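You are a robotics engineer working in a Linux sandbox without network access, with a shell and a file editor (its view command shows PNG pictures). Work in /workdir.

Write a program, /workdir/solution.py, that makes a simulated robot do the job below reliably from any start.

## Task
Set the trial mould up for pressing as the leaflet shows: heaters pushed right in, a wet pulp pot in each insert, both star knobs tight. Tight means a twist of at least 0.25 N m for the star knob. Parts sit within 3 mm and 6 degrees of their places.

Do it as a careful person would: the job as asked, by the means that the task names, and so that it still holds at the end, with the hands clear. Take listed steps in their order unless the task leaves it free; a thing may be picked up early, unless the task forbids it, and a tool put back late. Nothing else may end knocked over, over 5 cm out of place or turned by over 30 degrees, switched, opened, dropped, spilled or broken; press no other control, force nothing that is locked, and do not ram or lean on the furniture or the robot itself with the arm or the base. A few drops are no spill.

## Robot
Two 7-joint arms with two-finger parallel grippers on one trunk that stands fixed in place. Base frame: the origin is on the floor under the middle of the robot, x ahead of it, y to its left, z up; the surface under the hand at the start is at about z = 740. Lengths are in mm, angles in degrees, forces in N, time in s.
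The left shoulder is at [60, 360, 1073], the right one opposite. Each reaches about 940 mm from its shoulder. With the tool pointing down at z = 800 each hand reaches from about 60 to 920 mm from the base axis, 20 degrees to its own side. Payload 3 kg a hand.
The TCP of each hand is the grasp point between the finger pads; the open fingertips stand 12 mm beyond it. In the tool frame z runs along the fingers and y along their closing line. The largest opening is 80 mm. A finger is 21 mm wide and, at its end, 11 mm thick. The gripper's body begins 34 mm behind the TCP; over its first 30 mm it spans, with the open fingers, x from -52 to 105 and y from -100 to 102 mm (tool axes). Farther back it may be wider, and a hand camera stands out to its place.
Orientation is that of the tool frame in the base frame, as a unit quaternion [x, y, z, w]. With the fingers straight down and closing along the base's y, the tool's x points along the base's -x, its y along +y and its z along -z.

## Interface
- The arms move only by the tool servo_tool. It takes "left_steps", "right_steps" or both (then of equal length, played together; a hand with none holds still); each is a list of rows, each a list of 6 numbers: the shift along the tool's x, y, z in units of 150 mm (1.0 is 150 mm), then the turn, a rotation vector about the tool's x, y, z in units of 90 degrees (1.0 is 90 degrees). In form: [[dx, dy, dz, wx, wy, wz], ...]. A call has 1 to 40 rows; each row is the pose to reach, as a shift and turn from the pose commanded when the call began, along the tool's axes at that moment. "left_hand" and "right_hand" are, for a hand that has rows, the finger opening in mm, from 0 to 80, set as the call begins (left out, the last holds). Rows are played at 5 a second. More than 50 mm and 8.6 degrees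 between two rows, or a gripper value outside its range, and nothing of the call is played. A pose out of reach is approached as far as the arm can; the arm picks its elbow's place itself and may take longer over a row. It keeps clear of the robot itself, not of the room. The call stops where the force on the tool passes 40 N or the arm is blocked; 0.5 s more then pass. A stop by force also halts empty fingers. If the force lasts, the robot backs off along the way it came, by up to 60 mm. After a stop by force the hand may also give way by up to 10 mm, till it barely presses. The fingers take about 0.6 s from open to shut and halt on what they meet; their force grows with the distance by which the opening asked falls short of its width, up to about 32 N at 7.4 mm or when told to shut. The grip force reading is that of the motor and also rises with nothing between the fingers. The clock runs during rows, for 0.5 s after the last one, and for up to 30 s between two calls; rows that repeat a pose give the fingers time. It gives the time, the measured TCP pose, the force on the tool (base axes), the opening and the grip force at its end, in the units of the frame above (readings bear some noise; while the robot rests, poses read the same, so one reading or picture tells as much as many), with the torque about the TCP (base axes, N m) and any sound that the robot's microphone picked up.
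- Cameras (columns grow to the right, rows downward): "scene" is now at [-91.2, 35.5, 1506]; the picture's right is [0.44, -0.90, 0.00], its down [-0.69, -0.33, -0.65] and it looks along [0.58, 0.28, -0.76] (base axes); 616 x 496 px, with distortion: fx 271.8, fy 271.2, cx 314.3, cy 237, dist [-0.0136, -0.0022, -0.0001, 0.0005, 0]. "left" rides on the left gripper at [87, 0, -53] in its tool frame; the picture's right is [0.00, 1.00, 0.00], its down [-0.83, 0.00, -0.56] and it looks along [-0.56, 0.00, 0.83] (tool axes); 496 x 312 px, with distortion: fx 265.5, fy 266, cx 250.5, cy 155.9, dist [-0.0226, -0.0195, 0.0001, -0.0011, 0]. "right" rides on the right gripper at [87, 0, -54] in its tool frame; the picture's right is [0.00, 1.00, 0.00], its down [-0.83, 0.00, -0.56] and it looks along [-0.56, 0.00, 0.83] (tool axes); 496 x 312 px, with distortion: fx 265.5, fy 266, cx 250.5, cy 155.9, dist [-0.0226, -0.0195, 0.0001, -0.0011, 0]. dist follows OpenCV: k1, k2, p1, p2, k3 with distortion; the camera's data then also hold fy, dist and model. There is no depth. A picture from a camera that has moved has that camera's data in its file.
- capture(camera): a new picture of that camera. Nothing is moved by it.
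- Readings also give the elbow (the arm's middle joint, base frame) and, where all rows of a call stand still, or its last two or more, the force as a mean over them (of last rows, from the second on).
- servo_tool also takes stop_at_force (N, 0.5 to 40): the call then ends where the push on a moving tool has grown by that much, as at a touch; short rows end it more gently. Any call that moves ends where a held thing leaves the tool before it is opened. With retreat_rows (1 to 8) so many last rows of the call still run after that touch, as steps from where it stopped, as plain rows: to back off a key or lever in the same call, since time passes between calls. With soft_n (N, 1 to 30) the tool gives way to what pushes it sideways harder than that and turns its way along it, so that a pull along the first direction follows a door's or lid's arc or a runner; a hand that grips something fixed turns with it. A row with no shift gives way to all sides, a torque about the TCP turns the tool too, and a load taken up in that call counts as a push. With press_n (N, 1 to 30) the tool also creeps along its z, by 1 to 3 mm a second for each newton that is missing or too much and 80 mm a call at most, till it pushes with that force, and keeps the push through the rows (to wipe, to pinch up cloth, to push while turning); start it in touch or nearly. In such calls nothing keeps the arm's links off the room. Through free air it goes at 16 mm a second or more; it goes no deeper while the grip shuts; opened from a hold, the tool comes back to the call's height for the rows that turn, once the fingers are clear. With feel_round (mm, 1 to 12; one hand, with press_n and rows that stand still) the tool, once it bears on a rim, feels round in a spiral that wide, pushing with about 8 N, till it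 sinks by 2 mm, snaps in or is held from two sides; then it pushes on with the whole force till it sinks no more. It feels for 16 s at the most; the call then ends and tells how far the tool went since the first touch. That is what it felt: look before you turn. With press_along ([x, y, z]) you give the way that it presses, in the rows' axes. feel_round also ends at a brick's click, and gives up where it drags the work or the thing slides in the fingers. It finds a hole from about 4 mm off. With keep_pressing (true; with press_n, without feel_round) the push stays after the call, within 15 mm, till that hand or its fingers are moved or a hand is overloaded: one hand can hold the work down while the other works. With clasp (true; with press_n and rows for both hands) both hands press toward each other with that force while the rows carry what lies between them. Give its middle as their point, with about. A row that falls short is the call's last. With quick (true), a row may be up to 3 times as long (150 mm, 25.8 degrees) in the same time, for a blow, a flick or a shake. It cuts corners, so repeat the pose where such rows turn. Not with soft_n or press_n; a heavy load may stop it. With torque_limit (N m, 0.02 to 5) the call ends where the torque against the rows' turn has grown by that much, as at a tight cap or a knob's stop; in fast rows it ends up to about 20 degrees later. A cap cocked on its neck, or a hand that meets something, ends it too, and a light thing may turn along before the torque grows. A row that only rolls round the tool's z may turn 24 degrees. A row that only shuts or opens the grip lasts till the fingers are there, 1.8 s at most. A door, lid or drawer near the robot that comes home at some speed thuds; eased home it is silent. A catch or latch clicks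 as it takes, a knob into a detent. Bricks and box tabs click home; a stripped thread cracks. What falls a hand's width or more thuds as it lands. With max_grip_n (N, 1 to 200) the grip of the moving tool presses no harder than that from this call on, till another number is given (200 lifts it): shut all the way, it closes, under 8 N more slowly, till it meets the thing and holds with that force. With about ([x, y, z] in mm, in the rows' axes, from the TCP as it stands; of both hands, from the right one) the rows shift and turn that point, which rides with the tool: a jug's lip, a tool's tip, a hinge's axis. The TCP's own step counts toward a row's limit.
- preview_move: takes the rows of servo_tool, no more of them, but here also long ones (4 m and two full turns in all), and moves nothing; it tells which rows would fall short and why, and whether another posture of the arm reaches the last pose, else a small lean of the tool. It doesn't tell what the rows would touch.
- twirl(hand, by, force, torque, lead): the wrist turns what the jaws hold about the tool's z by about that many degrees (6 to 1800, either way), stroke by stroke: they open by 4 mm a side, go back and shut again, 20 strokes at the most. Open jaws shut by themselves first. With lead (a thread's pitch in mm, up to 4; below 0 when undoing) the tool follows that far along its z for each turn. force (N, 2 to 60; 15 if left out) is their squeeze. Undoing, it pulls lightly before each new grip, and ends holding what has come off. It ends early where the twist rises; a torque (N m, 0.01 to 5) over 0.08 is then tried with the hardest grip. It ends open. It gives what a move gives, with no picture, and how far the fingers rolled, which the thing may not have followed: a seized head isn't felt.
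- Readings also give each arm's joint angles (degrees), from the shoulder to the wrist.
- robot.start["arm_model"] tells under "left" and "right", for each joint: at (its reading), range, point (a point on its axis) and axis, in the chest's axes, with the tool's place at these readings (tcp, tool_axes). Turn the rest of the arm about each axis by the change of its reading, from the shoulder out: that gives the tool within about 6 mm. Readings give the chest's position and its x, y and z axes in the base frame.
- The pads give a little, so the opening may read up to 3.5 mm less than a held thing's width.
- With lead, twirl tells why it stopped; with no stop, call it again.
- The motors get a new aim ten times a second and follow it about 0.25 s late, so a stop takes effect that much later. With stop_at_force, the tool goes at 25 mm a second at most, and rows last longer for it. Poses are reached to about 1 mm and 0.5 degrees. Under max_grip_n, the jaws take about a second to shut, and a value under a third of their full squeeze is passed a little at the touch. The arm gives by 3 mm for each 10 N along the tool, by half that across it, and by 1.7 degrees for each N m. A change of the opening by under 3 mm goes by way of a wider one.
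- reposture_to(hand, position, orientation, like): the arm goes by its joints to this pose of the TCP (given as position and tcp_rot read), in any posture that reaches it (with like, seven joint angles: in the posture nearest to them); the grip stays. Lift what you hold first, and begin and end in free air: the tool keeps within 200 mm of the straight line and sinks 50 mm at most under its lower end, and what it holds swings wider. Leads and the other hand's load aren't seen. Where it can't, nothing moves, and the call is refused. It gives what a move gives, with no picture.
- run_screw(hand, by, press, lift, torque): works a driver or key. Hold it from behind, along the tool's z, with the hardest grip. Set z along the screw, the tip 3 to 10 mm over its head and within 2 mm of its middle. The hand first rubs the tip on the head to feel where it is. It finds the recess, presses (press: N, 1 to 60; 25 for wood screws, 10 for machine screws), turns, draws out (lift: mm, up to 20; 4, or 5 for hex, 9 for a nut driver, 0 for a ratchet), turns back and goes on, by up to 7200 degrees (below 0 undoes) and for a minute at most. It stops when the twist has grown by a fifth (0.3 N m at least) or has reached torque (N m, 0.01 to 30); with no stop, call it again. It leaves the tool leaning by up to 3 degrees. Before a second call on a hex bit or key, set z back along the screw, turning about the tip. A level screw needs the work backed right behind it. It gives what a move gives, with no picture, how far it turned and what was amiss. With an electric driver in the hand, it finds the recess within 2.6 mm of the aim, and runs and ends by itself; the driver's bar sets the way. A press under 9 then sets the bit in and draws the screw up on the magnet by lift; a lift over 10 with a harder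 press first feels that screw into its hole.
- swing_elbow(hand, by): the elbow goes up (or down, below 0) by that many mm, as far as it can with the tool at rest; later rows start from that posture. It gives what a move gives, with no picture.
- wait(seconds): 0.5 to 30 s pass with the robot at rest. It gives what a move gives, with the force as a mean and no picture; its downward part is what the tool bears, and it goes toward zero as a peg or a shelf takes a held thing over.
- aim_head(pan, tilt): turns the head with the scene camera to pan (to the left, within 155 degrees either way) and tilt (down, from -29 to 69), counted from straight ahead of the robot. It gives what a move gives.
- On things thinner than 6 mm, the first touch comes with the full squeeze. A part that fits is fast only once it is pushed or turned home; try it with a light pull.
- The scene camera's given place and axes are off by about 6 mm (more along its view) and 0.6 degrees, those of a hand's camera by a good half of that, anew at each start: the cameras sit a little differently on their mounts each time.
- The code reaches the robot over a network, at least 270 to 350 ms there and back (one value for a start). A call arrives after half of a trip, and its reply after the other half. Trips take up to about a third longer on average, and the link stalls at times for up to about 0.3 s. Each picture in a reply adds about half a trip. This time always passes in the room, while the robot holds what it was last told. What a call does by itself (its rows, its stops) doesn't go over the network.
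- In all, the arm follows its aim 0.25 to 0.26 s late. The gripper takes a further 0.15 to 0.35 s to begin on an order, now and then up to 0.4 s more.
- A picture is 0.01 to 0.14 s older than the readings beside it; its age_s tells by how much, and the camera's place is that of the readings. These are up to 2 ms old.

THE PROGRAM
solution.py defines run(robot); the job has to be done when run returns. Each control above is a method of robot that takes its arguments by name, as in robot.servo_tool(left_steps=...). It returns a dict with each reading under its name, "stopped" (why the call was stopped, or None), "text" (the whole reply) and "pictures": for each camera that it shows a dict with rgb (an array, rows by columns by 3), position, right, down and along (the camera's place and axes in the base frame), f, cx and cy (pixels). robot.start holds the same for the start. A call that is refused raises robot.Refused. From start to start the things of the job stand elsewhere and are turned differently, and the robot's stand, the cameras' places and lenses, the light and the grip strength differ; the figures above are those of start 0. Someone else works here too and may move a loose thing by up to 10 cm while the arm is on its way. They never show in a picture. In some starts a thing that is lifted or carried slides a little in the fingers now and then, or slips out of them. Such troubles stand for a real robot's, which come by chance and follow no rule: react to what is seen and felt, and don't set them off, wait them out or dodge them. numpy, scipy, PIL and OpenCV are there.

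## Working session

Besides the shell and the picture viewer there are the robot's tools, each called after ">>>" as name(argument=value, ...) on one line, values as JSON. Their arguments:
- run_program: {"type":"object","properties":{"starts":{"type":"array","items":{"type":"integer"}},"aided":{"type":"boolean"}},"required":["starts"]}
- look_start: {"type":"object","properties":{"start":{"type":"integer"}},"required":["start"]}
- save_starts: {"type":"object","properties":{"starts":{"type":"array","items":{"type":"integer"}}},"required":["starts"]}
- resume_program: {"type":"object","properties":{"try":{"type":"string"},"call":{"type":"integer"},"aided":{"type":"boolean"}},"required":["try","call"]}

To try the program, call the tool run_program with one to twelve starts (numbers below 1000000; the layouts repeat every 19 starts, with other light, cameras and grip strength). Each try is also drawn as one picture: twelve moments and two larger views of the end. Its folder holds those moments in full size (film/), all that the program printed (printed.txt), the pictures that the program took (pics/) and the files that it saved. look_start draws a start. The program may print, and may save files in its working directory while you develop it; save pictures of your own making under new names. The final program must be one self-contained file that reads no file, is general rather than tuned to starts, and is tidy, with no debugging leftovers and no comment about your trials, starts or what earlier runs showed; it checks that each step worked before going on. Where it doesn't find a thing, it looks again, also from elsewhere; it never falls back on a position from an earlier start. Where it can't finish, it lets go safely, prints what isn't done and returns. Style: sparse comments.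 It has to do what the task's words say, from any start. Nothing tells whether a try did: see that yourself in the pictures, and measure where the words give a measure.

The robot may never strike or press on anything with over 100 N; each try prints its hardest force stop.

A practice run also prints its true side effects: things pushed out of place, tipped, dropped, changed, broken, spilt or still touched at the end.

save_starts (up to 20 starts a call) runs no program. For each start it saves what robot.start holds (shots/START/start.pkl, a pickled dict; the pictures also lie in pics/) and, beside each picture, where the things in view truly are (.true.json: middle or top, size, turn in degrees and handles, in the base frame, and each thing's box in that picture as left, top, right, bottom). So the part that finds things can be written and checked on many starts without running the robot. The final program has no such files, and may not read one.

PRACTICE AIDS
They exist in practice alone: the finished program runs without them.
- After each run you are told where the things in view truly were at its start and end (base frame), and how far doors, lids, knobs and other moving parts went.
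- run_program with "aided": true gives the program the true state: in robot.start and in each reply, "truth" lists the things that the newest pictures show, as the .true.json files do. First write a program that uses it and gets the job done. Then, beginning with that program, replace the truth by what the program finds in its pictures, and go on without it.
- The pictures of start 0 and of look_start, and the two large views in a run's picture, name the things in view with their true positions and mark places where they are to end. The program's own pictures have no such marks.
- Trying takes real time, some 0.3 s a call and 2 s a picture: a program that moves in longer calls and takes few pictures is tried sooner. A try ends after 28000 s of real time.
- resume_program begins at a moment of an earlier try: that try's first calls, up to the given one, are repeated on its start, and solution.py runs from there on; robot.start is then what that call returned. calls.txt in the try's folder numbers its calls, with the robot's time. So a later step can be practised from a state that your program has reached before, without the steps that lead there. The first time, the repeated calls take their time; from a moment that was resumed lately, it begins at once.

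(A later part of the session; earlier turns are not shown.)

```bash
cd /workdir && cat src/d_find.py
```

```text
# ---------------------------------------------------------------- parts

@dataclass(frozen=True)
class Kind:
    name: str
    count: int
    radius: float         # half of what the fingers hold
    height: float
    grip: float           # TCP above the part's place
    opening: float
    flanks: tuple = ()    # straight runs of a turned part: from (along, radius) to (along, radius)
    arcs: tuple = ()      # (along, radius) of the edges round it
    rims: tuple = ()      # radii of the round edges on its top
    colours: tuple = ()   # (radius, colour) on its top


HEATER = Kind("heater", 3, 9, 9, 3.5, 36, ((-13, 8.87, 12.7, 8.87), (13, 6, 82, 6)),
              ((-8.14, 9.22), (-4.35, 9.22), (12.7, 8.87), (82.1, 5.5)))
SENSOR = Kind("sensor", 1, 7.5, 38, 28, 36, ((0, 3, 11, 3), (11, 7, 38, 7)), ((11, 7), (38, 6.8)),
              (6.8,), ((3.5, "green"),))
INSERT = Kind("insert", 3, 26, 40, 30, 72, ((0, 26, 40, 26),), ((0, 25.6), (40, 25.6)),
              (20, 25.6), ((23, "brass"), (16, "brass")))
POT = Kind("pot", 3, 24, 32, 31, 66, ((0, 15, 29, 20), (29, 24, 32, 24)), ((0, 15), (32, 24)),
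           (18.4, 24), ((21.2, "pulp"),))
SLEEVE = Kind("sleeve", 2, 12.5, 36, 30, 45, ((0, 12.2, 36, 12.2),), ((0, 12), (36, 12)),
              (8.1, 12), ((10, "blue"),))
PLATE = Kind("punch plate", 1, 24, 0, -6.5, 62)
KNOB = Kind("star knob", 2, 19, 17, 14, 56, ((0, 19, 17, 19),), (), (4.4, 8.6), ((6.5, "brass"), (13, "black")))
ROUND = SENSOR, INSERT, POT, SLEEVE, KNOB

CRADLE_AXIS = 764.0
PUNCH_DEPTH, PUNCH_TIP = 39.0, 12.0


@dataclass(eq=False)
class Part:
    """`place` is a round part's foot, a heater's head, or the middle of the plate's top face."""
    kind: Kind
    place: np.ndarray
    yaw: float = 0.0
    pitch: float = 0.0
    roll: float = 0.0
    score: float = 1.0

    @property
    def axes(self):
        return Rotation.from_euler("ZYX", (self.yaw, self.pitch, self.roll), degrees=True).as_matrix()

    @property
    def axis(self):
        return self.axes[:, 2 if self.kind in ROUND else 0]

    @property
    def middle(self):
        return self.place + self.axis * (self.kind.height / 2 if self.kind in ROUND else 0)

    @property
    def tipped(self):
        return self.axes[2, 2] < 0.85

    def rings(self, margin=0.0, spacing=100.0):
        u, v = (self.axes[:, :2] if self.kind in ROUND else self.axes[:, 1:]).T
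        stations = [station for a, ra, b, rb in self.kind.flanks
                    for station in np.linspace((a - margin, ra), (b + margin, rb), int((b - a) / spacing) + 2)]
        return np.vstack([circle(self.place + along * self.axis, r + margin, 8 + 4 * int(r / 6), u, v)[0]
                          for along, r in stations])

    def solid(self, margin=0.0):
        """Points whose hull holds the part."""
        if self.kind is not PLATE:
            return self.rings(margin)
        x, y = 126 + margin, 24 + margin
        tips = corners((-77, -PUNCH_TIP, -PUNCH_DEPTH), (77, PUNCH_TIP, -PUNCH_DEPTH))
        return self.place + np.vstack([corners((-x, -y, -10 - margin), (x, y, margin)), tips]) @ self.axes.T

    def top(self):
        """Points all over the part's upper side."""
        if self.kind is HEATER or self.kind in ROUND and self.tipped:
            return self.rings(spacing=8)
        if self.kind is PLATE:
            face = Grid(np.zeros(3), (126, 24), 6).points.reshape(-1, 3)
            tips = [circle(vec(x, 0, -PUNCH_DEPTH), PUNCH_TIP, 8)[0] for x in (-64, 0, 64)]
            points = np.vstack([face, face - 10 * EZ, *tips])
        else:
            points = np.vstack([circle(self.kind.height * EZ, r, int(1.5 * r) + 4)[0]
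                                for r in np.arange(self.kind.radius, 0, -7)])
        return self.place + points @ self.axes.T

    def on_table(self):
        return replace(self, place=self.place + (TABLE - self.solid()[:, 2].min()) * EZ)


def distinct(parts, apart):
    kept = []
    for part in sorted(parts, key=lambda p: -p.score):
        if all(norm((part.middle - other.middle)[:2]) > apart for other in kept):
            kept.append(part)
    return kept


def field_of_view(view, z, step, reach=330):
    """A raster over what a picture shows of a level, out to `reach` from under the camera."""
    coarse = Grid(at_height(view.eye, z), reach, 10).points
    shown = coarse[view.sees(coarse) & (np.linalg.norm((coarse - view.eye)[..., :2], axis=-1) < reach)]
    low, high = shown.min(0), shown.max(0)
    return Grid((low + high) / 2, (high - low)[:2] / 2 + 20, step)


def rim_edges(kind, foot):
    return join([circle(foot + kind.height * EZ, r, 16 + int(r)) for r in kind.rims])


def find_round(view, kind, foot=TABLE, around=None, span=20, least=0.68):
    """Upright parts of a kind with their foot at a given height."""
    top, step = foot + kind.height, 1.0 if kind.radius < 20 else 1.5
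    grid = field_of_view(view, top, step) if around is None else Grid(at_height(around, top), span + 30, step)
    level = Level(view, grid)
    colour = np.mean([level.colour_score(circle(0, r, 16)[0], c) for r, c in kind.colours], axis=0)
    if colour.max() < 0.6:
        return []
    edge, seen = level.edge_score(*rim_edges(kind, np.zeros(3)))
    score = edge * np.minimum(colour / 0.8, 1) * (colour > 0.6) * (seen > 0.6) * np.sqrt(seen)
    parts = [Part(kind, at_height(grid.points[cell], foot), score=float(score[cell]))
             for cell in grid.peaks(score, least, 8)]
    return [p for p in distinct(parts, max(1.6 * kind.radius, 24)) if around is None or norm((p.place - around)[:2]) < span]


def refine_round(views, part):
    place, share, _ = fit_edges(views, lambda view, p: rim_edges(part.kind, at_height(p, part.place[2])),
                                part.place[:2], 3.0, (3, 1.5))
    return Part(part.kind, at_height(place, part.place[2]), score=share)


def facing_frame(view, point, axis):
    """Across an axis as the camera sees it, and from the axis toward the camera."""
    side = np.cross(axis, view.eye - point)
    side /= norm(side)
    return side, np.cross(side, axis)


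def outline(view, part, length=np.inf):
    """The edges of a turned part that lies on its side, up to a length along it."""
    kind, axis = part.kind, part.axis
    side, front = facing_frame(view, part.place, axis)
    distance, along = (view.eye - part.place) @ np.c_[front, axis]
    edges = []
    for (a, ra, b, rb), sign in product(kind.flanks, (-1, 1)):
        out = sign * np.sqrt(1 - min(rb / distance, 1) ** 2) * side + rb / distance * front
        if b < length:
            edges.append(segment(part.place + (a + 1) * axis + ra * out, part.place + (b - 1) * axis + rb * out,
                                 min(14, int((b - a) / 2.5) + 1)))
    angles = np.radians(np.linspace(-60, 60, 9))[:, None]
    edges += [(part.place + station * axis + r * (np.cos(angles) * front + np.sin(angles) * side),
               np.cos(angles) * side - np.sin(angles) * front) for station, r in kind.arcs if station < length]
    for r in kind.rims:
        points, tangents = circle(part.place + kind.height * axis, r, 12, side, front)
        edges.append((points, tangents * (along - kind.height > 0.3 * distance)))
    return join(edges)


def refine_lying(view, part, spread, length=np.inf):
    """Fits place, yaw and pitch, within the given uncertainties."""
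    p, share, _ = fit_edges([view], lambda _, q: outline(view, Part(part.kind, q[:3], *q[3:]), length),
                            (*part.place, part.yaw, part.pitch), vec(*spread), (3, 2, 1.5))
    return Part(part.kind, p[:3], *p[3:], score=share)


def blobs(view, mask, z, least, most):
    """The middle pixels of patches whose area, if they are at the height z, is within bounds."""
    _, _, stats, centres = cv2.connectedComponentsWithStats(mask * view.clear)
    for area, pixel in zip(stats[1:, cv2.CC_STAT_AREA], centres[1:]):
        distance = norm(view.on_level(pixel, z) - view.eye)
        if distance < 480 and least < area * (distance / view.focal[0]) ** 2 < most:
            yield pixel


def rate_heater(view, heater, length=np.inf):
    score, seen = view.support(*outline(view, heater, length))
    front = facing_frame(view, heater.place, heater.axis)[1]
    tone = view.sample(view.tone, view.project(heater.place + 9 * front + vec(-6.3, 0, 4, 8)[:, None] * heater.axis))
    white = coloured(tone[1:], "pale") & (tone[1:, 0] > tone[0, 0] + 0.15)
    return float(score * seen * white.mean())


def find_heaters(view):
    """Heaters, by their red bands. Only from close by do their height and pitch show."""
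    def guess(z, yaw, pitch=0.0):
        front = facing_frame(view, view.on_level(band, z + 6), heading(yaw))[1]
        heater = Part(HEATER, view.on_level(band, z + 7 * front[2]) - 7 * front + 6.3 * heading(yaw), yaw, pitch)
        return replace(heater, score=rate_heater(view, heater))

    found, redness = [], view.tone[..., 1]
    bands = coloured(view.tone, "red") & (redness > 0.6 * ndimage.maximum_filter(redness, 13))
    for band in blobs(view, bands, CRADLE_AXIS + 6, 12, 170):
        rough = max((guess(CRADLE_AXIS, yaw) for yaw in range(-180, 180, 6)), key=lambda heater: heater.score)
        if rough.score < 0.2:
            continue
        close = norm(rough.place - view.eye) < 185
        attitudes = product((749, 757, 765, 773), (-10, 0, 10)) if close else [(CRADLE_AXIS, 0)]
        guesses = [max((guess(z, rough.yaw + yaw, pitch) for yaw in range(-9, 10, 3)), key=lambda heater: heater.score)
                   for z, pitch in attitudes]
        fits = [refine_lying(view, heater, (5, 5, 6, 4, 6) if close else (3, 3, 0.1, 3, 0.1))
                for heater in sorted(guesses, key=lambda heater: -heater.score)[:3]]
        best = max(fits, key=lambda heater: heater.score)
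        found.append(replace(best, score=rate_heater(view, best)))
    return distinct([heater for heater in found if heater.score > 0.35], 15)


def find_lying(view, kind):
    """Round parts that have fallen over on the table."""
    return []


def plate_face():
    border = [segment((-122, y, 0), (122, y, 0), 24) for y in (-23.8, 23.8)]
    border += [segment((x, -21, 0), (x, 21, 0), 8) for x in (-125.7, 125.7)]
    marks = [circle(vec(x, 0, 0), r, 12) for x, r in ((-110, 8.3), (-64, 4.5), (0, 4.5), (64, 4.5), (110, 8.3))]
    return join(border), join(marks)


def plate_edges(view, p):
    axes = Part(PLATE, p[:3], *p[3:]).axes
    eye = (view.eye - p[:3]) @ axes
    facing = eye / norm(eye)
    border, (marks, tangents) = plate_face()
    edges = [(border[0], border[1] * ((eye[2] > 0) | ((border[0] * eye)[:, 1:2] > 23.7 ** 2))),
             (marks, tangents * (facing[2] > 0.3))]
    for side in (-1, 1):
        lower, tangents = segment((-122, 23.8 * side, -10), (122, 23.8 * side, -10), 16)
        edges.append((lower, tangents * (facing[1] * side > 0.35)))
    points, tangents = join(edges)
    return p[:3] + points @ axes.T, tangents @ axes.T


def match_pattern(level, pattern, inside, colour, yaws):
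    """The best place and yaw on a level for a pattern of edges around a coloured area."""
    best = 0.0, None, None
    area = (coloured(level.tone, colour) * level.seen).sum() * level.grid.step ** 2
    for yaw in yaws if area > 1500 else ():
        back = turn(yaw * EZ).T
        edge, seen = level.edge_score(pattern[0] @ back, pattern[1] @ back)
        score = edge * np.sqrt(seen) * (seen > 0.55) * level.colour_score(inside @ back, colour)
        cell = np.unravel_index(score.argmax(), score.shape)
        if score[cell] > best[0]:
            best = float(score[cell]), level.grid.points[cell], float(yaw)
    return best


def refine_plate(views, part):
    spread = vec(4, 4, 1, 3, 0.5, 2) if part.tipped else vec(4, 4, 4, 3, 2, 2)
    p, share, count = fit_edges(views, plate_edges, (*part.place, part.yaw, part.pitch, part.roll), spread, (4, 2.5, 1.5))
    return Part(PLATE, p[:3], *p[3:], score=share * min(1, count / 60))


def find_plate(views, keep_out):
    """The punch plate, lying on its punches or tipped onto a long edge; None if it isn't seen."""
    face = np.array([(x, y, 0) for x in range(-100, 101, 40) for y in (-15, 15)], float)
    rim = join([segment((-122, y, 0), (122, y, 0), 24) for y in (-4.6, 4.6)]
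               + [segment((x, -3, 0), (x, 3, 0), 3) for x in (-126, 126)])
    for tipped in (False, True):
        pattern, inside = (rim, face[::2] * EX) if tipped else (join(plate_face()), face)
        guesses = []
        for view in views:
            level = Level(view, field_of_view(view, 786.0 if tipped else 782.0, 2.5))
            for solid in keep_out:
                level.blank(view, solid)
            score, place, yaw = match_pattern(level, pattern, inside, "steel", np.arange(-90, 90, 2.5))
            if score > 0.25 and tipped:
                guesses += [Part(PLATE, place - 14 * heading(a + 90) - 20 * EZ, a, 0, 67, score) for a in (yaw, yaw + 180)]
            elif score > 0.25:
                guesses.append(Part(PLATE, place, yaw, score=score))
        plates = [refine_plate(views, guess) for guess in sorted(guesses, key=lambda g: -g.score)[:6]]
        DBG.log("plates", [(p.place.round(), round(p.score, 2), np.round([p.yaw, p.pitch, p.roll])) for p in plates])  #DBG
        best = max(plates, key=lambda plate: plate.score, default=None)
        if best and best.score > 0.6:
            return best
    return None


def misplacement(view, part):
    """How far from its place a picture shows a part; infinite if it isn't seen near there."""
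    if part.kind is HEATER:
        drawn = [replace(part, place=part.place - out * part.axis) for out in np.arange(-2.0, 72.0)]
        best = max(drawn, key=lambda heater: rate_heater(view, heater, 13))
        best = refine_lying(view, best, (2, 2, 0.1, 0.1, 0.1), 13)
        places = [best.place] if rate_heater(view, best, 13) > 0.4 else []
    elif part.kind is PLATE:
        plate = refine_plate([view], part)
        places = [plate.place] if plate.score > 0.6 and norm(rotvec(plate.axes @ part.axes.T)) < 4 else []
    else:
        places = [refine_round([view], found).place
                  for found in find_round(view, part.kind, part.place[2], part.place, least=0.5)]
    DBG.log("misplaced", part.kind.name, [place - part.place for place in places])  #DBG
    return min((norm(place - part.place) for place in places), default=np.inf)


# ---------------------------------------------------------------- the mould's base

BASE_TOP = 792.0
POCKETS, POSTS, SENSOR_HOLE = (-64.0, 0.0, 64.0), (-110.0, 110.0), (-38.0, -32.0)


def base_face(pockets):
    edges = [segment((x, -125, -0.7), (x, 125, -0.7), 24) for x in (-49.8, 49.8)]
    edges += [segment((-46, y, -0.7), (46, y, -0.7), 12) for y in (-129.6, 129.6)]
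    edges += [circle(vec(x, y, 0), 4.7, 16) for x in (-37, 37) for y in (-116, 116)]
    return join(edges + [circle(vec(0, y, 0), 27.1, 24) for y in pockets])


class Base:
    """The mould's base: x runs along the heater bores, y along the row of pockets."""

    def __init__(self, centre, yaw):
        self.centre, self.yaw = at_height(centre, 0), yaw
        self.fitted = []

    def point(self, x, y, z):
        return self.centre + turn(self.yaw * EZ) @ vec(x, y, z)

    def local(self, point):
        return (point - self.centre) @ turn(self.yaw * EZ)

    def parts(self):
        return [Part(kind, self.point(*seat), yaw=self.yaw + 90 * (kind is PLATE)) for kind, seat in self.fitted]

    def solids(self, margin=0.0):
        """What stands on the base."""
        posts = [drum(self.point(0, y, BASE_TOP), 8 + margin, 55 + margin) for y in POSTS]
        return posts + [part.solid(margin) for part in self.parts() if part.kind is not HEATER]

    def block(self, margin=0.0):
        box = corners((-54 - margin, -132 - margin, TABLE), (54 + margin, 132 + margin, BASE_TOP + margin))
        return np.array([self.point(*corner) for corner in box])

    def top(self):
        face = Grid(vec(0, 0, BASE_TOP), (52, 130), 6.5).points.reshape(-1, 3) @ turn(self.yaw * EZ).T + self.centre
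        posts = [circle(self.point(0, y, z), r, 8)[0] for y in POSTS for z, r in ((815, 8), (834, 8), (847, 4))]
        return np.vstack([face, *posts, *(part.top() for part in self.parts())])

    def refit(self, views, reaches=(4, 2, 1.5)):
        """Corrects the pose from pictures; False where they don't show the base here."""
        face = base_face([y for y in POCKETS if not any(kind is INSERT and seat[1] == y for kind, seat in self.fitted)])
        masks = [view.clear.copy() for view in views]
        for view, mask in zip(views, masks):
            for solid in self.solids(2.5):
                view.paint(mask, solid)

        def model(view, p):
            back = turn(p[2] * EZ).T
            return face[0] @ back + vec(p[0], p[1], BASE_TOP + p[3]), face[1] @ back

        p, share, count = fit_edges(views, model, (*self.centre[:2], self.yaw, 0), vec(5, 5, 2, 0.5), reaches, masks)
        DBG.log("base fit", p, round(share, 2), count)  #DBG
        if share < 0.6 or count < 35:
            return False
        shift, twist = vec(p[0], p[1], 0) - self.centre, p[2] - self.yaw
        weight = 1.0 if norm(shift) > 2.5 or abs(twist) > 1 else min(count / 280, 1.0)
        self.centre, self.yaw = self.centre + weight * shift, self.yaw + weight * twist
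        return True


def find_base(views, pockets=POCKETS):
    """Candidates for the base's pose, the best first."""
    inside = np.array([(x, y, 0) for x in (-44, 44) for y in range(-100, 101, 25)], float)
    found = [match_pattern(Level(view, field_of_view(view, BASE_TOP, 2.5)), base_face(pockets), inside, "steel",
                           range(-45, 46, 3)) for view in views]
    return [(place, yaw) for score, place, yaw in sorted(found, key=lambda f: -f[0]) if score > 0.25]
```

```bash
cd /workdir && cat src/e_bench.py src/f_arm.py
```

```text
# ---------------------------------------------------------------- the bench

CLUTTER_HEIGHT = 30.0


def hand_boxes(opening, load=None, shut=False):
    """The hand and its load, as boxes (low corner, high corner) in the tool's frame."""
    boxes = [((-33, -102, -300), (33, 102, -34)), ((-52, -80, -300), (62, 80, -38)),
             ((62, -62, -300), (85, 62, -38)), ((85, -42, -300), (108, 42, -38)), ((-62, -75, -300), (62, 75, -100))]
    for side, (outer, front) in product((-1, 1), ((14.5, 12), (21, -4), (27, -13))):
        low, high = sorted((side * opening / 2 * (not shut), side * (opening / 2 + outer)))
        boxes.append(((-10.5, low, -40), (10.5, high, front)))
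    if load is not None:
        boxes.append((load.min(0), load.max(0)))
    return np.array(boxes, float)


def box_corners(boxes):
    return np.stack([boxes[:, ends, range(3)] for ends in product((0, 1), repeat=3)], 1)


def lowest(pose, boxes):
    return pose[2] + (box_corners(boxes) @ tool_axes(*pose[3:])[2]).min()


def clearance(cloud, pose, boxes):
    near = cloud[np.linalg.norm(cloud[:, :2] - pose[:2], axis=1) < 300]
    local = ((near - pose[:3]) @ tool_axes(*pose[3:]))[:, None]
    gaps = np.maximum(np.maximum(boxes[:, 0] - local, local - boxes[:, 1]), 0)
    return float(np.sqrt((gaps ** 2).sum(-1).min(initial=1e4)))


def passing_height(cloud, pose, boxes):
    """The lowest TCP height at which the hand passes well over everything."""
    near = cloud[np.linalg.norm(cloud[:, :2] - pose[:2], axis=1) < 300]
    local = ((near - at_height(pose, 0)) @ turn(pose[3] * EZ))[:, None]
    solids = box_corners(boxes) @ tool_axes(0, *pose[4:]).T
    low, high = solids.min(1), solids.max(1)
    under = ((local[..., :2] > low[:, :2] - 16) & (local[..., :2] < high[:, :2] + 16)).all(-1)
    return max(TABLE + 70, ((local[..., 2] - low[:, 2] + 12) * under).max(initial=0))


class Bench:
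    """What is known of the table: the base, loose parts, the leaflet, clutter and free room."""

    def __init__(self):
        self.grid = Grid(vec(640, 200, TABLE), (440, 760), 4)
        self.base, self.parts, self.leaflet = None, [], None
        self.free = np.zeros(self.grid.points.shape[:2], bool)
        self.clutter = self.wall = np.empty((0, 3))

    def loose(self, kind):
        return [part for part in self.parts if part.kind is kind]

    def left_to_fit(self, kind):
        return kind.count - sum(fitted is kind for fitted, _ in self.base.fitted)

    def beside_base(self, view):
        mask = view.clear.copy()
        for solid in [self.base.block(), *self.base.solids(1)]:
            view.paint(mask, solid)
        return mask

    def detect(self, view, kind, lying=False):
        """Loose parts of a kind in one picture."""
        if not self.left_to_fit(kind):
            return []
        found = find_heaters(view) if kind is HEATER else (find_lying if lying else find_round)(view, kind)
        mask = self.beside_base(view)
        return [part for part in found if view.sees((part.middle + kind.height / 2 * EZ)[None], mask)[0]
                and not self.in_bore(part) and self.before_leaflet(part.place)]

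    def in_bore(self, part):
        x, y, _ = self.base.local(part.place + 70 * part.axis)
        return part.kind is HEATER and abs(x) < 54 and abs(y) < 132

    def before_leaflet(self, point):
        if self.leaflet is None:
            return True
        depth, side, _ = (point - self.leaflet[0]) @ turn(self.leaflet[1] * EZ)
        return depth < 0 or abs(side) > 210

    def locate_base(self, views):
        fitted = self.base.fitted if self.base else []
        if self.base and self.base.refit(views, (5, 3, 1.5)):
            return True
        for place, yaw in find_base(views, () if any(kind is INSERT for kind, _ in fitted) else POCKETS):
            base = Base(place, yaw)
            base.fitted = fitted
            if base.refit(views, (5, 3, 1.5)):
                self.base = base
                return True
        return False

    def gather(self, views, kind, near=None):
        """A kind's parts in the pictures; fallen ones are sought where too few stand, or none at a given place."""
        apart = max(1.6 * kind.radius, 24)
        found = distinct([part for view in views for part in self.detect(view, kind)], apart)
        enough = (len(found) >= self.left_to_fit(kind) if near is None
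                  else any(norm(part.middle - near) < apart for part in found))
        if kind in ROUND and not enough:
            fallen = distinct([part for view in views for part in self.detect(view, kind, lying=True)], apart)
            found += [part for part in fallen if all(norm(part.middle - other.middle) > apart for other in found)]
        return found[:self.left_to_fit(kind)]

    def rebuild(self, views):
        """Takes everything in afresh from pictures of the whole table."""
        points = self.grid.points
        seen = np.array([view.sees(points) for view in views])
        tones = np.array([view.sample(view.tone, view.project(points)) for view in views])
        self.free = (seen & coloured(tones, "table")).any(0)
        self.find_leaflet((seen & coloured(tones, "pale")).any(0) & ~self.free)
        self.parts = [part for kind in (HEATER, *ROUND) for part in self.gather(views, kind)]
        if self.left_to_fit(PLATE):
            plate = find_plate(views, [self.base.block(3)])
            self.parts += [plate] * bool(plate)
        busy = np.zeros_like(self.free)
        for view in views:
            mask = view.clear.copy()
            for solid in [self.base.block(5), *self.base.solids(5), *(p.solid(5) for p in self.parts + self.base.parts())]:
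                view.paint(mask, solid)
            busy |= view.sees(points, mask)
        labels, _ = ndimage.label(ndimage.binary_opening(self.free, iterations=2))
        largest = labels == np.bincount(labels[labels > 0]).argmax()
        table = np.zeros(largest.shape, np.uint8)
        cv2.fillConvexPoly(table, cv2.convexHull(cv2.findNonZero(largest.astype(np.uint8))), 1)
        self.free &= table > 0
        busy = ndimage.binary_opening(busy & ~self.free & ndimage.binary_erosion(table, iterations=3))
        self.clutter = points[busy] + CLUTTER_HEIGHT * EZ

    def find_leaflet(self, white):
        """The leaflet stands like a tent: a long white foot with free table before and beside it."""
        sheet = Grid(vec(35, 0, 0), (25, 200), 25).points.reshape(-1, 3)
        front = segment((-8, -210, 0), (-8, 210, 0), 16)[0]
        sides = np.array([(x, y, 0) for x in (10, 30) for y in (-220, 220)], float)
        best = 1.3
        for yaw in range(-44, 45, 2):
            back = turn(yaw * EZ).T
            score = sum(weight * self.grid.total(field.astype(np.float32), offsets @ back) / len(offsets)
                        for weight, field, offsets in ((1, white, sheet), (1, self.free, front), (0.3, self.free, sides)))
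            cell = np.unravel_index(score.argmax(), score.shape)
            if score[cell] > best:
                best, self.leaflet = score[cell], (self.grid.points[cell], yaw)
        DBG.log("leaflet", self.leaflet, best)  #DBG
        if self.leaflet:
            face = [(z / 2.75 - 3, y, z) for z in range(0, 271, 10) for y in range(-216, 217, 12)]
            rear = [(193 - x, y, z) for x, y, z in face[::2]]
            self.wall = self.leaflet[0] + np.array(face + rear) @ turn(self.leaflet[1] * EZ).T

    def update(self, view, sought):
        """Takes in the loose parts of one picture; returns those of the sought part's kind."""
        mask, shown = self.beside_base(view), {}
        for kind in (HEATER, *ROUND):
            shown[kind] = self.gather([view], kind, sought.middle) if kind is sought.kind else self.detect(view, kind)
        if sought.kind is PLATE:
            plate = refine_plate([view], sought)
            plate = plate if plate.score > 0.6 else find_plate([view], [self.base.block(3)])
            shown[PLATE] = [plate] * bool(plate)
        for kind, found in shown.items():
            others = [p for p in self.loose(kind) if all(norm((p.middle - f.middle)[:2]) > 22 for f in found)]
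            others.sort(key=lambda part: view.sees(part.top(), mask).mean())
            self.parts = [p for p in self.parts if p.kind is not kind] + (found + others)[:self.left_to_fit(kind)]
        return [part for part in shown[sought.kind] if part in self.parts]

    def cloud(self, without=None, clutter=True):
        """Points on top of everything that the hand could meet."""
        return np.vstack([self.base.top(), self.wall, self.clutter[:len(self.clutter) * clutter],
                          *(part.top() for part in self.parts if part is not without)])

    def route(self, start, end, boxes, step):
        """Poses from above `start` to above `end`, low but over everything."""
        cloud, options = self.cloud(), []
        for gap in (None, 40, 110, 170) if self.leaflet else (None,):
            stops = [start, end]
            if gap:
                back = heading(self.leaflet[1])
                stops[1:1] = [shifted(pose, -back * max(0, (pose[:3] - self.leaflet[0]) @ back + gap)) for pose in stops]
            stops = np.array(stops)
            steps = np.diff(stops, axis=0)
            marks = np.r_[0, np.cumsum(np.maximum(np.linalg.norm(steps[:, :2], axis=1),
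                                                  step / 7 * np.linalg.norm(steps[:, 3:], axis=1)) + 1e-3)]
            way = np.linspace(0, marks[-1], int(marks[-1] / step) + 2)
            poses = np.column_stack([np.interp(way, marks, column) for column in stops.T])
            need = np.array([passing_height(cloud, pose, boxes) for pose in poses])
            need[[0, -1]] = np.maximum(need[[0, -1]], stops[[0, -1], 2])
            z = (need - 0.9 * np.abs(way[:, None] - way)).max(1)
            poses[:, 2] = np.minimum(np.maximum.accumulate(z), np.maximum.accumulate(z[::-1])[::-1])
            options.append((poses[:, 2].max() + 0.1 * marks[-1], len(options), poses))
            if poses[:, 2].max() < max(start[2], end[2], 905) + 1:
                break
        return min(options)[2]

    def free_spots(self, radius, near):
        """Places on open table away from the base and its heater lanes, the nearest first."""
        points = self.grid.points[::4, ::4]
        room = ndimage.distance_transform_edt(self.free)[::4, ::4] * self.grid.step
        x, y, _ = np.moveaxis(np.abs(self.base.local(points) + 55 * EX), -1, 0)
        spots = points[(room > radius + 26) & ((x > 150 + radius) | (y > 170 + radius))]
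        for part in self.parts:
            gaps = np.linalg.norm(spots[:, None, :2] - part.top()[:, :2], axis=2).min(1, initial=np.inf)
            spots = spots[gaps > radius + 36]
        return spots[np.argsort(np.linalg.norm(spots - near, axis=1))]


# ---------------------------------------------------------------- arms

class Setback(Exception):
    """A step went wrong in a way that a fresh look and another try may mend."""


@dataclass(eq=False)
class Grasp:
    """A way to hold a part: the tool's pose, and the lean at which the part then is as in its seat."""
    part: Part
    pose: np.ndarray
    level: float

    @property
    def offset(self):
        """The part's place in the tool's frame; the fingers centre it."""
        return (self.part.place - self.pose[:3]) @ tool_axes(*self.pose[3:]) * (1, 0, 1)

    @property
    def solid(self):
        return (self.part.solid() - self.pose[:3]) @ tool_axes(*self.pose[3:])

    def placing(self, place, yaw, lean):
        """The tool's pose that puts the part's place there."""
        return np.r_[place - tool_axes(yaw, lean) @ self.offset, yaw, lean, 0]

    def carried(self, pose):
        """The part with the tool at a pose."""
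        twist = self.part.yaw - self.pose[3] if self.part.kind not in ROUND else 0.0
        return Part(self.part.kind, pose[:3] + tool_axes(*pose[3:]) @ self.offset, pose[3] + twist,
                    (self.level - pose[4]) * np.cos(np.radians(twist)))


class Arm:
    """One arm, with the pose last commanded; its yaw isn't wrapped."""

    def __init__(self, robot, name):
        self.robot, self.name = robot, name
        self.side = 1 if name == "left" else -1
        self.shoulder = vec(60, 360 * self.side, 1073)
        self.reply = robot.start
        self.mount, self.tint = NOMINAL_MOUNT, np.zeros(3)
        self.load = None
        self.adopt_reading()

    def reading(self, key):
        return self.reply[f"{self.name}_{key}"]

    @property
    def measured(self):
        return vec(*self.reading("position")), Rotation.from_quat(self.reading("tcp_rot")).as_matrix()

    @property
    def position(self):
        return self.pose[:3]

    @property
    def axes(self):
        return tool_axes(*self.pose[3:])

    @property
    def width(self):
        return self.reading("gripper_width")

    def adopt_reading(self):
        position, axes = self.measured
        self.pose = np.r_[position, tool_angles(axes)]
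        wrist = bearing(position - self.shoulder) + self.side * self.reading("joint angles")[6]
        self.pose[3] = wrist + wrap(self.pose[3] - wrist)
        self.anchored = False

    def spare_reach(self, point, *angles):
        fingers = tool_axes(*angles)[:, 2] if angles else -EZ
        flange = point - 210 * fingers - self.shoulder
        outward = flange - (flange @ fingers) * fingers
        return 700 - norm(flange - 88 * outward / norm(outward))

    def middle_yaw(self, point):
        """The yaw in the middle of the wrist's roll."""
        return bearing(point[:3] - self.shoulder) - 45 * self.side

    def unwound(self, pose):
        middle = self.middle_yaw(pose)
        return np.r_[pose[:3], middle + wrap(pose[3] - middle), pose[4:]]

    def strain(self, pose):
        """A cost that grows toward the limits of the arm's reach and its wrist's roll."""
        spare, roll = self.spare_reach(pose[:3], *pose[3:]), abs(pose[3] - self.middle_yaw(pose)) + norm(pose[4:]) / 2
        if not 0 < spare < 490 or roll > 154:
            return np.inf
        return max(0, 40 - spare, spare - 440) / 4 + max(0, roll - 120) / 4

    def rows(self, poses):
        back = self.axes.T
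        return [[*(back @ (pose[:3] - self.position) / 150), *(rotvec(back @ tool_axes(*pose[3:])) / 90)] for pose in poses]

    def took(self, reply, pose):
        self.reply, self.pose = reply, np.array(pose)
        DBG.move(self)  #DBG

    def play(self, poses, opening=None, **options):
        """Plays poses as rows and returns why they were stopped, or None."""
        if opening is not None and abs(opening - self.width) > 2:
            options[f"{self.name}_hand"] = float(opening)
        while len(poses):
            # A row's turn counts from the call's first pose, so a call stays under half a turn.
            count = next((i for i, pose in enumerate(poses) if i == 40 or norm((pose - self.pose)[3:]) > 165), len(poses))
            batch, poses = poses[:count], poses[count:]
            reply = self.robot.servo_tool(**{f"{self.name}_steps": self.rows(batch)}, **options)
            self.took(reply, batch[-1])
            options.pop(f"{self.name}_hand", None)
            if reply["stopped"] or "press_n" in options:
                self.adopt_reading()
                self.check_load()
                return reply["stopped"]
        self.check_load()
        position, axes = self.measured
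        if "out of reach" in self.reply["text"] and (norm(position - self.position) > 14 or norm(rotvec(axes @ self.axes.T)) > 5):
            self.adopt_reading()
            return "fell short"
        return None

    def check_load(self):
        if self.load and (self.width < 2 * self.load.part.kind.radius - 9 or "left the tool" in self.reply["text"]):
            kind, self.load = self.load.part.kind, None
            raise Setback(f"the {kind.name} slipped from the fingers")

    def move(self, poses, opening=None):
        stopped = self.play(poses, opening)
        if stopped:
            raise Setback(f"the {self.name} arm stopped: {stopped}")

    def line(self, goal, step=45.0, eased=True, start=None):
        """Poses along a straight line to a pose or a point."""
        start = self.pose if start is None else start
        way = np.r_[goal, start[len(goal):]] - start
        count = max(1, int(np.ceil(max(norm(way[:3]) / step, norm(way[3:]) / 8) * (1.5 if eased else 1))))
        share = np.arange(1, count + 1)[:, None] / count
        return list(start + way * (share * share * (3 - 2 * share) if eased else share))

    def glide(self, goal, step=20.0):
        self.move(self.line(goal, step))

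    def rise(self, z):
        if z > self.pose[2]:
            self.glide(at_height(self.pose, z), 30)

    def touch(self, goal, force, slow=0.0):
        """Goes toward a point, the last `slow` mm of the way slowly; True if the hand met something."""
        start, way = self.pose, goal[:3] - self.position
        brake = shifted(start, way * max(0, 1 - slow / norm(way)))
        rows = self.line(brake, 4.5, False) * (slow < norm(way)) + self.line(goal[:3], 1.6, False, brake) * (slow > 0)
        stopped = self.play(rows, stop_at_force=force)
        if stopped and "as was asked" in stopped:
            self.pose = shifted(start, way * ((self.position - start[:3]) @ way) / (way @ way))
        return bool(stopped)

    def set_fingers(self, opening, **options):
        self.play([self.pose] * 3, opening, **options)

    def grip(self, grasp):
        """Shuts the fingers on a part; False, with them open again, if it isn't between them."""
        kind = grasp.part.kind
        self.play([self.pose] * 4, 0, max_grip_n=8 if kind is POT else 200)
        if -7 < self.width - 2 * kind.radius < 3:
            self.load = replace(grasp, pose=np.r_[self.best_position(), self.pose[3:]])
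            return True
        self.set_fingers(kind.opening)
        return False

    def release(self):
        kind, self.load = self.load.part.kind, None
        self.set_fingers(min(kind.opening, 66))

    def anchor(self):
        """In free air: makes the commanded pose exactly known again."""
        if self.anchored:
            return
        try:
            reply = self.robot.reposture_to(
                hand=self.name, position=self.position.tolist(), like=list(self.reading("joint angles")),
                orientation=Rotation.from_matrix(self.axes).as_quat().tolist())
        except self.robot.Refused:
            return
        self.took(reply, self.pose)
        self.anchored = True
        if reply["stopped"]:
            self.adopt_reading()
        self.check_load()

    def best_position(self):
        """Both the reading and the aim tell where the tool is."""
        error = self.measured[0] - self.position
        return self.position + error * (0.7 if self.anchored and norm(error) < 4 else 1.0)

    def look(self):
        picture = self.robot.capture(camera=self.name)
        DBG.picture(self, picture)  #DBG
        axes = turn((0.7 if self.anchored else 1.0) * rotvec(self.measured[1] @ self.axes.T)) @ self.axes
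        view = View(picture["pictures"][self.name], self.best_position(), axes, self.width, self.mount)
        view.set_tint(self.tint)
        return view
```

```bash
cd /workdir && cat src/g_job.py dev/dbg.py
```

```text
# ---------------------------------------------------------------- the job

STEPS = ([(HEATER, (-63.0, y, 764.0)) for y in POCKETS] + [(SENSOR, (*SENSOR_HOLE, 781.0))]
         + [(INSERT, (0.0, y, 780.0)) for y in POCKETS] + [(POT, (0.0, y, 794.0)) for y in POCKETS]
         + [(SLEEVE, (0.0, y, BASE_TOP)) for y in POSTS] + [(PLATE, (0.0, 0.0, 838.0))]
         + [(KNOB, (0.0, y, 838.0)) for y in POSTS])
# The right camera's x, y, z, the lean and the opening; the left one goes 600 mm beside it.
SURVEY = ((350, -250, 1070, -34, 80), (470, -250, 1070, -24, 20), (580, -250, 1100, -14, 80),
          (580, 50, 1100, -14, 20), (470, 50, 1070, -24, 80), (350, 50, 1070, -34, 20))
PARKED = {"left": vec(392, 650, 980), "right": vec(400, -500, 980)}
LANE_START = -142.0


@dataclass
class Grasp:
    cost: float
    arm: Arm
    part: Part
    yaw: float
    lean: float
    room: float


class Job:
    def __init__(self, robot):
        self.robot, self.bench = robot, Bench()
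        self.arms = Arm(robot, "left"), Arm(robot, "right")
        self.calibrated = False

    @property
    def base(self):
        return self.bench.base

    # ---- moving and looking

    def travel(self, arm, position, yaw, lean=0.0, opening=None):
        """Up, across over everything, and down to a pose."""
        arm.anchor()
        boxes = hand_boxes(max(arm.width, opening or 0), arm.load)
        route = self.bench.route(np.r_[arm.pose], np.r_[position, yaw, lean], boxes)
        across = [(pose[:3], *pose[3:]) for pose in route]
        lift, drop = route[0, 2] - arm.position[2], route[-1, 2] - position[2]
        up = arm.line(route[0, :3], step=25) if lift > 1 else []
        down = [(at_height(position, z), yaw, lean) for z in np.linspace(route[-1, 2], position[2], int(drop / 22) + 2)]
        arm.move(up + across + down, opening)

    def park(self, arm):
        if norm(arm.position - PARKED[arm.name]) > 20:
            self.travel(arm, PARKED[arm.name], 0.0)

    def engage(self, arm):
        for other in self.arms:
            if other is not arm:
                self.park(other)
        return arm

    def survey(self):
        for arm in self.arms:
            arm.anchor()
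            if self.base:
                self.park(arm)
        views = {arm: [] for arm in self.arms}
        for x, y, z, lean, opening in SURVEY:
            goals = [camera_pose(vec(x, y + 300 * (arm.side + 1), z), 0.0, lean) for arm in self.arms]
            paths = [arm.line(*goal) for arm, goal in zip(self.arms, goals)]
            count = max(4, *map(len, paths)) + 2
            rows = {f"{arm.name}_steps": arm.rows((path + path[-1:] * count)[:count]) for arm, path in zip(self.arms, paths)}
            reply = self.robot.servo_tool(left_hand=opening, right_hand=opening, **rows)
            for arm, goal in zip(self.arms, goals):
                arm.took(reply, goal)
                if reply["stopped"]:
                    arm.adopt_reading()
                views[arm].append(arm.look())
        if not self.calibrated:
            self.calibrate(views)
        views = sum(views.values(), [])
        if not self.bench.locate_base(views):
            raise Setback("the mould's base isn't seen")
        self.bench.rebuild(views)
        DBG.bench(self.bench)  #DBG

    def calibrate(self, views):
        mounts = {arm: calibrate(views[arm]) for arm in self.arms}
        if not all(mounts.values()):
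            raise Setback("the fingers aren't seen clearly")
        for arm, mount in mounts.items():
            for view in views[arm]:
                view.place(mount)
            arm.mount, arm.tint = mount, table_tint(views[arm])
            for view in views[arm]:
                view.set_tint(arm.tint)
        self.calibrated = True

    def work_yaw(self, arm, kind):
        return self.base.yaw - 90 * arm.side * (kind is not HEATER)

    def inspect(self, arm, kind, seat):
        """Looks at the base afresh and tells how far a part is from its seat."""
        x, y, _ = seat
        spot = (-75, y / 2, 895) if kind is HEATER else (0, y + 35 * arm.side, 915)
        self.travel(arm, self.base.point(*spot), self.work_yaw(arm, kind), opening=80)
        view = arm.look()
        self.base.fitted.append((kind, seat))
        found, part = self.bench.locate_base([view]), self.base.parts()[-1]
        self.base.fitted.pop()
        if not found:
            raise Setback("the mould's base isn't seen")
        return misplacement(view, part)

    # ---- fetching

    def best_grasp(self, parts, goal=None):
        """The roomiest way to take one of the parts, with an arm that also reaches the goal if one does."""
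        options = []
        for part in parts:
            kind = part.kind
            point, boxes = part.place + kind.grip * EZ, hand_boxes(kind.opening)
            cloud = self.bench.cloud(part, clutter=kind in ROUND)
            yaws = np.arange(0, 360, 10) if kind in ROUND else part.yaw + vec(0, 180)[:1 + (kind is PLATE)]
            for arm, lean in product(self.arms, (0.0, 12.0)):
                middle = arm.middle_yaw(point)
                direct = goal is None or lean == 0 and arm.spare_reach(goal) > 10
                for yaw in middle + wrap(yaws - middle):
                    spare = arm.spare_reach(point, yaw, lean)
                    if spare < 0 or abs(yaw - middle) > 152:
                        continue
                    room = clearance(cloud, point, yaw, lean, boxes)
                    cost = (30 * max(0, 7 - room) + 3 * max(0, 14 - room) + 60 * (not direct) + lean + max(0, 40 - spare) / 4
                            + abs(yaw - self.work_yaw(arm, kind)) / 30 + max(0, abs(yaw - middle) - 120) / 4
                            + norm(point - arm.position) / 150)
                    options.append(Grasp(cost, arm, part, float(yaw), lean, room))
        if not options:
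            raise Setback("a part is out of reach")
        return min(options, key=lambda grasp: grasp.cost)

    def sight(self, arm, part):
        """The part as a close look shows it."""
        view = arm.look()
        shown = self.bench.update(view)
        if part.kind is PLATE:
            plate = refine_plate([view], part)
            plate = plate if plate.score > 0.6 else find_plate([view], [self.base.block(3)])
            shown += [plate] * bool(plate)
        shown = [other for other in shown if other.kind is part.kind]
        if not shown:
            raise Setback(f"the {part.kind.name} isn't where it was")
        seen = min(shown, key=lambda other: norm(other.place - part.place))
        if part.kind in ROUND:
            seen.place = refine_round([view], seen).place
        elif part.kind is PLATE:
            self.bench.parts = [other for other in self.bench.parts if other.kind is not PLATE] + [seen]
        DBG.log("sight", part.kind.name, seen.place, seen.place - part.place, seen.score, seen.yaw, seen.pitch, seen.roll)  #DBG
        return seen

    def pick(self, parts, goal=None):
        """Takes up one of the parts; returns the arm that holds it."""
        for _ in range(4):
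            grasp = self.best_grasp(parts, goal)
            DBG.log("grasp", grasp.arm.name, grasp.part.kind.name, grasp.part.place, grasp.yaw, grasp.lean, grasp.room)  #DBG
            arm, kind, yaw = self.engage(grasp.arm), grasp.part.kind, grasp.yaw
            if grasp.part.tipped:
                raise Setback("the punch plate lies on its edge")
            above = grasp.part.place + (kind.grip + (70 if kind is PLATE else 48)) * EZ
            self.travel(arm, above, yaw, grasp.lean, kind.opening)
            part = self.sight(arm, grasp.part)
            parts = [part]
            point, twist = part.place + kind.grip * EZ, wrap(part.yaw - grasp.part.yaw, 180 if kind is PLATE else 360)
            room = clearance(self.bench.cloud(part, kind in ROUND), point, yaw + twist, grasp.lean, hand_boxes(kind.opening))
            if norm(part.place - grasp.part.place) > 10 or abs(twist) > 8 or room < min(grasp.room - 3, 5):
                continue
            arm.move(arm.line(at_height(point, arm.position[2] - 8), yaw + twist, step=10))
            if arm.touch(point, 6, step=5):
                raise Setback(f"the fingers met something over the {kind.name}")
            arm.grip(kind)
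            self.bench.parts.remove(part)
            arm.hold = (part.place - arm.best_position()) @ arm.axes
            arm.look()  #DBG
            return arm
        raise Setback(f"the {parts[0].kind.name} keeps moving")

    def set_down(self, arm, next_arm=None):
        """Puts what the arm holds on free table, within reach of the arm that is to take it next."""
        kind, near = arm.load, at_height(arm.position, TABLE)
        z = {HEATER: LYING_AXIS, PLATE: 782.0}.get(kind, TABLE) + kind.grip
        cloud, boxes = self.bench.cloud(), hand_boxes(kind.opening, kind)
        for spot in self.bench.free_spots(kind, near):
            spot = at_height(spot, z)
            middle = arm.middle_yaw(spot)
            yaw = np.clip(arm.yaw, middle - 120, middle + 120)
            if (all(25 < user.spare_reach(spot) < 460 for user in (arm, next_arm or self.arms[0]))
                    and clearance(cloud, spot, yaw, arm.lean, boxes) > 10):
                break
        else:
            raise Setback("there is no free room on the table")
        self.travel(arm, spot + 18 * EZ, yaw, arm.lean)
        arm.touch(spot - 6 * EZ, 3, step=3)
        place = at_height(arm.position + arm.axes @ arm.hold, z - kind.grip)
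        arm.release()
        self.bench.parts.append(Part(kind, place, yaw=yaw * (kind not in ROUND)))
        arm.rise(z + 48)

    def fetch(self, kind, seat):
        """Takes up a part with an arm that reaches its seat, passing it on by way of the table if need be."""
        goal = self.base.point(*seat) + 40 * EZ
        parts = self.bench.loose(kind)
        for _ in range(3):
            if not parts:
                raise Setback(f"no {kind.name} is seen")
            arm = self.pick(parts, goal)
            if abs(arm.lean) < 5 and arm.spare_reach(goal) > 10:
                return arm
            self.set_down(arm, max(self.arms, key=lambda other: other.spare_reach(goal)))
            parts = self.bench.parts[-1:]
        raise Setback(f"the {kind.name} can't be brought to its seat")

    def clear_lane(self, y):
        boxes = hand_boxes(HEATER.opening, HEATER)
        lane = [self.base.point(x, y, 764) for x in np.linspace(LANE_START, -75, 8)]
        for _ in range(6):
            blocking = [part for part in self.bench.parts if part.kind is not HEATER
                        and min(clearance(part.top(), point, self.base.yaw, 0, boxes) for point in lane) < 10]
            if not blocking:
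                return
            self.set_down(self.pick(blocking))
        raise Setback("the way to the heater bores isn't clear")

    # ---- fitting

    def fit_heater(self, seat):
        _, y, z = seat
        self.clear_lane(y)
        arm = self.fetch(HEATER, seat)
        yaw = self.base.yaw

        def at(x, dy=0.0, dz=0.0):
            return self.base.point(x, y + dy, z + dz) - tool_axes(yaw) @ (arm.hold * vec(1, 0, 1))

        self.travel(arm, at(LANE_START, dz=45), yaw)
        arm.look()  #DBG
        if arm.touch(at(LANE_START), 5, step=5):
            raise Setback("the heater met something before the base")
        for dy, dz in ((0, 0), (0, 3), (0, -3), (3, 0), (-3, 0), (0, 6), (3, 4), (-3, 4), (3, -3), (-3, -3), (0, 9), (0, -6)):
            if dy or dz:
                arm.move(arm.line(at(LANE_START + 3, dy, dz), step=5))
            if not arm.touch(at(-120, dy, dz), 5, step=3) or self.base.local(arm.position)[0] > -126:
                break
            arm.move(arm.line(arm.position - 6 * heading(yaw), step=6))
        else:
            raise Setback("the heater doesn't find its bore")
        arm.touch(at(-76), 14, step=5)
        if self.base.local(arm.position)[0] < -100:
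            arm.play(arm.line(at(LANE_START), step=5), stop_at_force=20)
            raise Setback("the heater sticks in its bore")
        arm.release()
        self.push_heater(arm, seat, self.base.local(arm.position)[0])
        return arm

    def push_heater(self, arm, seat, head):
        """Pushes a heater home with the shut fingertips."""
        _, y, z = seat
        arm.move(arm.line(self.base.point(head - 32, y, z), self.base.yaw, step=15))
        arm.play([arm.pose] * 3, 0)
        arm.touch(self.base.point(-78, y, z), 22, step=3)
        arm.move(arm.line(arm.position - 14 * heading(arm.yaw), step=10))
        arm.rise(815)

    def present(self, arm, seat):
        """Brings the held part over its seat; returns the TCP's place at which it will be home."""
        kind, yaw = arm.load, self.work_yaw(arm, arm.load)
        self.travel(arm, self.base.point(seat[0], seat[1], 900), yaw)
        view = arm.look()
        expected = Part(kind, view.tcp + view.tool @ arm.hold, yaw=yaw)
        held = refine_plate([view], expected) if kind is PLATE else find_held(view, expected)
        DBG.log("held", kind.name, arm.hold, (held.place - expected.place) @ view.tool, held.score, held.yaw - yaw, held.pitch, held.roll)  #DBG
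        held = expected
        view.paint(view.clear, held.solid(3))
        if kind is not PLATE:
            self.base.refit([view])
        return self.base.point(*seat) - (held.place - view.tcp)

    def fit_upright(self, kind, seat):
        arm = self.fetch(kind, seat)
        home = self.present(arm, seat)
        arm.move(arm.line(home + {SENSOR: 20, INSERT: 21, POT: 35, SLEEVE: 64, PLATE: 36}[kind] * EZ, step=20))
        if kind is POT:
            if not arm.touch(home - 2 * EZ, 3) or arm.position[2] > home[2] + 14:
                raise Setback("the pot doesn't go into its insert")
        else:
            force = 12 if kind is PLATE else 8
            arm.touch(home - 7 * EZ, force, step=3.5)
            for search in ({}, {"feel_round": 5}, {"feel_round": 8}):
                if arm.position[2] > home[2] + 3.5:
                    arm.play([arm.pose] * 4, press_n=10, **search)
                    arm.touch(at_height(arm.position, home[2] - 7), force, step=3.5)
            if arm.position[2] > home[2] + 4.5:
                raise Setback(f"the {kind.name} doesn't go home")
        arm.release()
        arm.rise(890)
        return arm

    def fit_knob(self, seat):
        arm = self.fetch(KNOB, seat)
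        home = self.present(arm, seat)
        arm.move(arm.line(home + 18 * EZ, step=20))
        if not arm.touch(home, 4, step=2):
            raise Setback("the star knob doesn't meet its post")
        arm.load = None
        self.tighten(arm)
        return arm

    def tighten(self, arm):
        tight = False
        for _ in range(7):
            reply = self.robot.twirl(hand=arm.name, by=900, force=15, torque=0.4, lead=1.25)
            arm.took(reply, arm.pose)
            arm.adopt_reading()
            tight = "rose to the torque" in (reply["stopped"] or "")
            if tight:
                break
        arm.rise(900)
        if not tight:
            raise Setback("the star knob doesn't get tight")

    def recover(self):
        for arm in self.arms:
            if self.base and arm.position[2] < 890:
                arm.rise(arm.position[2] + 50)
            if arm.load:
                self.set_down(arm)
        self.survey()

    def complete(self, kind, seat):
        for attempt in range(5):
            try:
                if attempt or not self.base:
                    self.recover()
                if attempt and kind is not KNOB and self.inspect(self.engage(self.arms[0]), kind, seat) < 2.5:
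                    self.base.fitted.append((kind, seat))
                    return None
                if kind is HEATER:
                    arm = self.fit_heater(seat)
                elif kind is KNOB:
                    arm = self.fit_knob(seat)
                else:
                    arm = self.fit_upright(kind, seat)
                if self.inspect(arm, kind, seat) > 3:
                    raise Setback(f"the {kind.name} isn't seen in its seat")
                self.base.fitted.append((kind, seat))
                return None
            except Setback as setback:
                trouble = setback
                DBG.setback(setback)  #DBG
        return trouble

    def leave(self):
        for arm in self.arms:
            if self.base:
                self.park(arm)


def run(robot):
    job = Job(robot)
    for i, (kind, seat) in enumerate(STEPS):
        DBG.log("STEP", i, kind.name, seat)  #DBG
        trouble = job.complete(kind, seat)
        if trouble:
            print(f"Not done from the {kind.name} on: {trouble}.")
            break
    job.leave()
import pickle, time
class _Dbg:
    def __init__(s): s.n=0; s.truth=None; s.quiet=False
    def log(s,*a):
        with open('log.txt','a') as f: print(*a,file=f)
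    def move(s,a):
        r=a.reply; p,R=a.measured; s.clock=r['clock']
        extra=[l[:110] for l in r['text'].split('\n') if l and not l.startswith(('left_','right_','chest','head','clock','left joints','right joints','stops so far'))]
        import sys
        f=sys._getframe(2); names=[]
        while f and len(names)<4 and f.f_code.co_name!='run': names.append(f.f_code.co_name); f=f.f_back
        s.log(f"  M {r['clock']:.1f} {a.name[0]} {'<'.join(names)} aim",np.round(a.position,1),f"{a.pose[3]:.0f} {a.pose[4]:.0f} {a.pose[5]:.0f} d",np.round(p-a.position,1),'r',np.round(rotvec(R@a.axes.T),1),'F',a.reading('contact_force'),'T',a.reading('wrist_torque'),'w',a.width,a.reading('gripper_force'),extra or '')
    def picture(s,a,r):
        s.n+=1; s.truth=r.get('truth')
        pic=dict(r['pictures'][a.name]); pic['rgb']=cv2.imencode('.png',pic['rgb'][:,:,::-1])[1].tobytes()
        pickle.dump(dict(pic=pic,truth=s.truth,hand=a.name,aim=(a.position,a.axes,a.pose[3],a.pose[4]),anchored=a.anchored,measured=a.measured,width=a.width,mount=a.mount,tint=a.tint,load=a.load and a.load.part.kind.name,clock=a.reply['clock']),open(f'v{s.n:03d}.pkl','wb'))
        s.log(f"  P v{s.n:03d}",*[f"{t['name'][-6:]} {t['centre']} y{t['yaw']:.0f} t{t['tilt']}" for t in (s.truth or []) if norm((vec(*t['centre'])-a.position)[:2])<45])
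    def bench(s,b):
        s.log('BENCH',b.base.centre,round(b.base.yaw,1),[(p.kind.name[-6:],p.place.round().tolist(),round(p.yaw),round(p.pitch),round(p.roll)) for p in b.parts])
    def setback(s,e):
        s.log('SETBACK',e); print(f"{s.clock:.0f} SB",str(e)[:70])
DBG=_Dbg()
np.set_printoptions(precision=2,suppress=True,linewidth=200)
```

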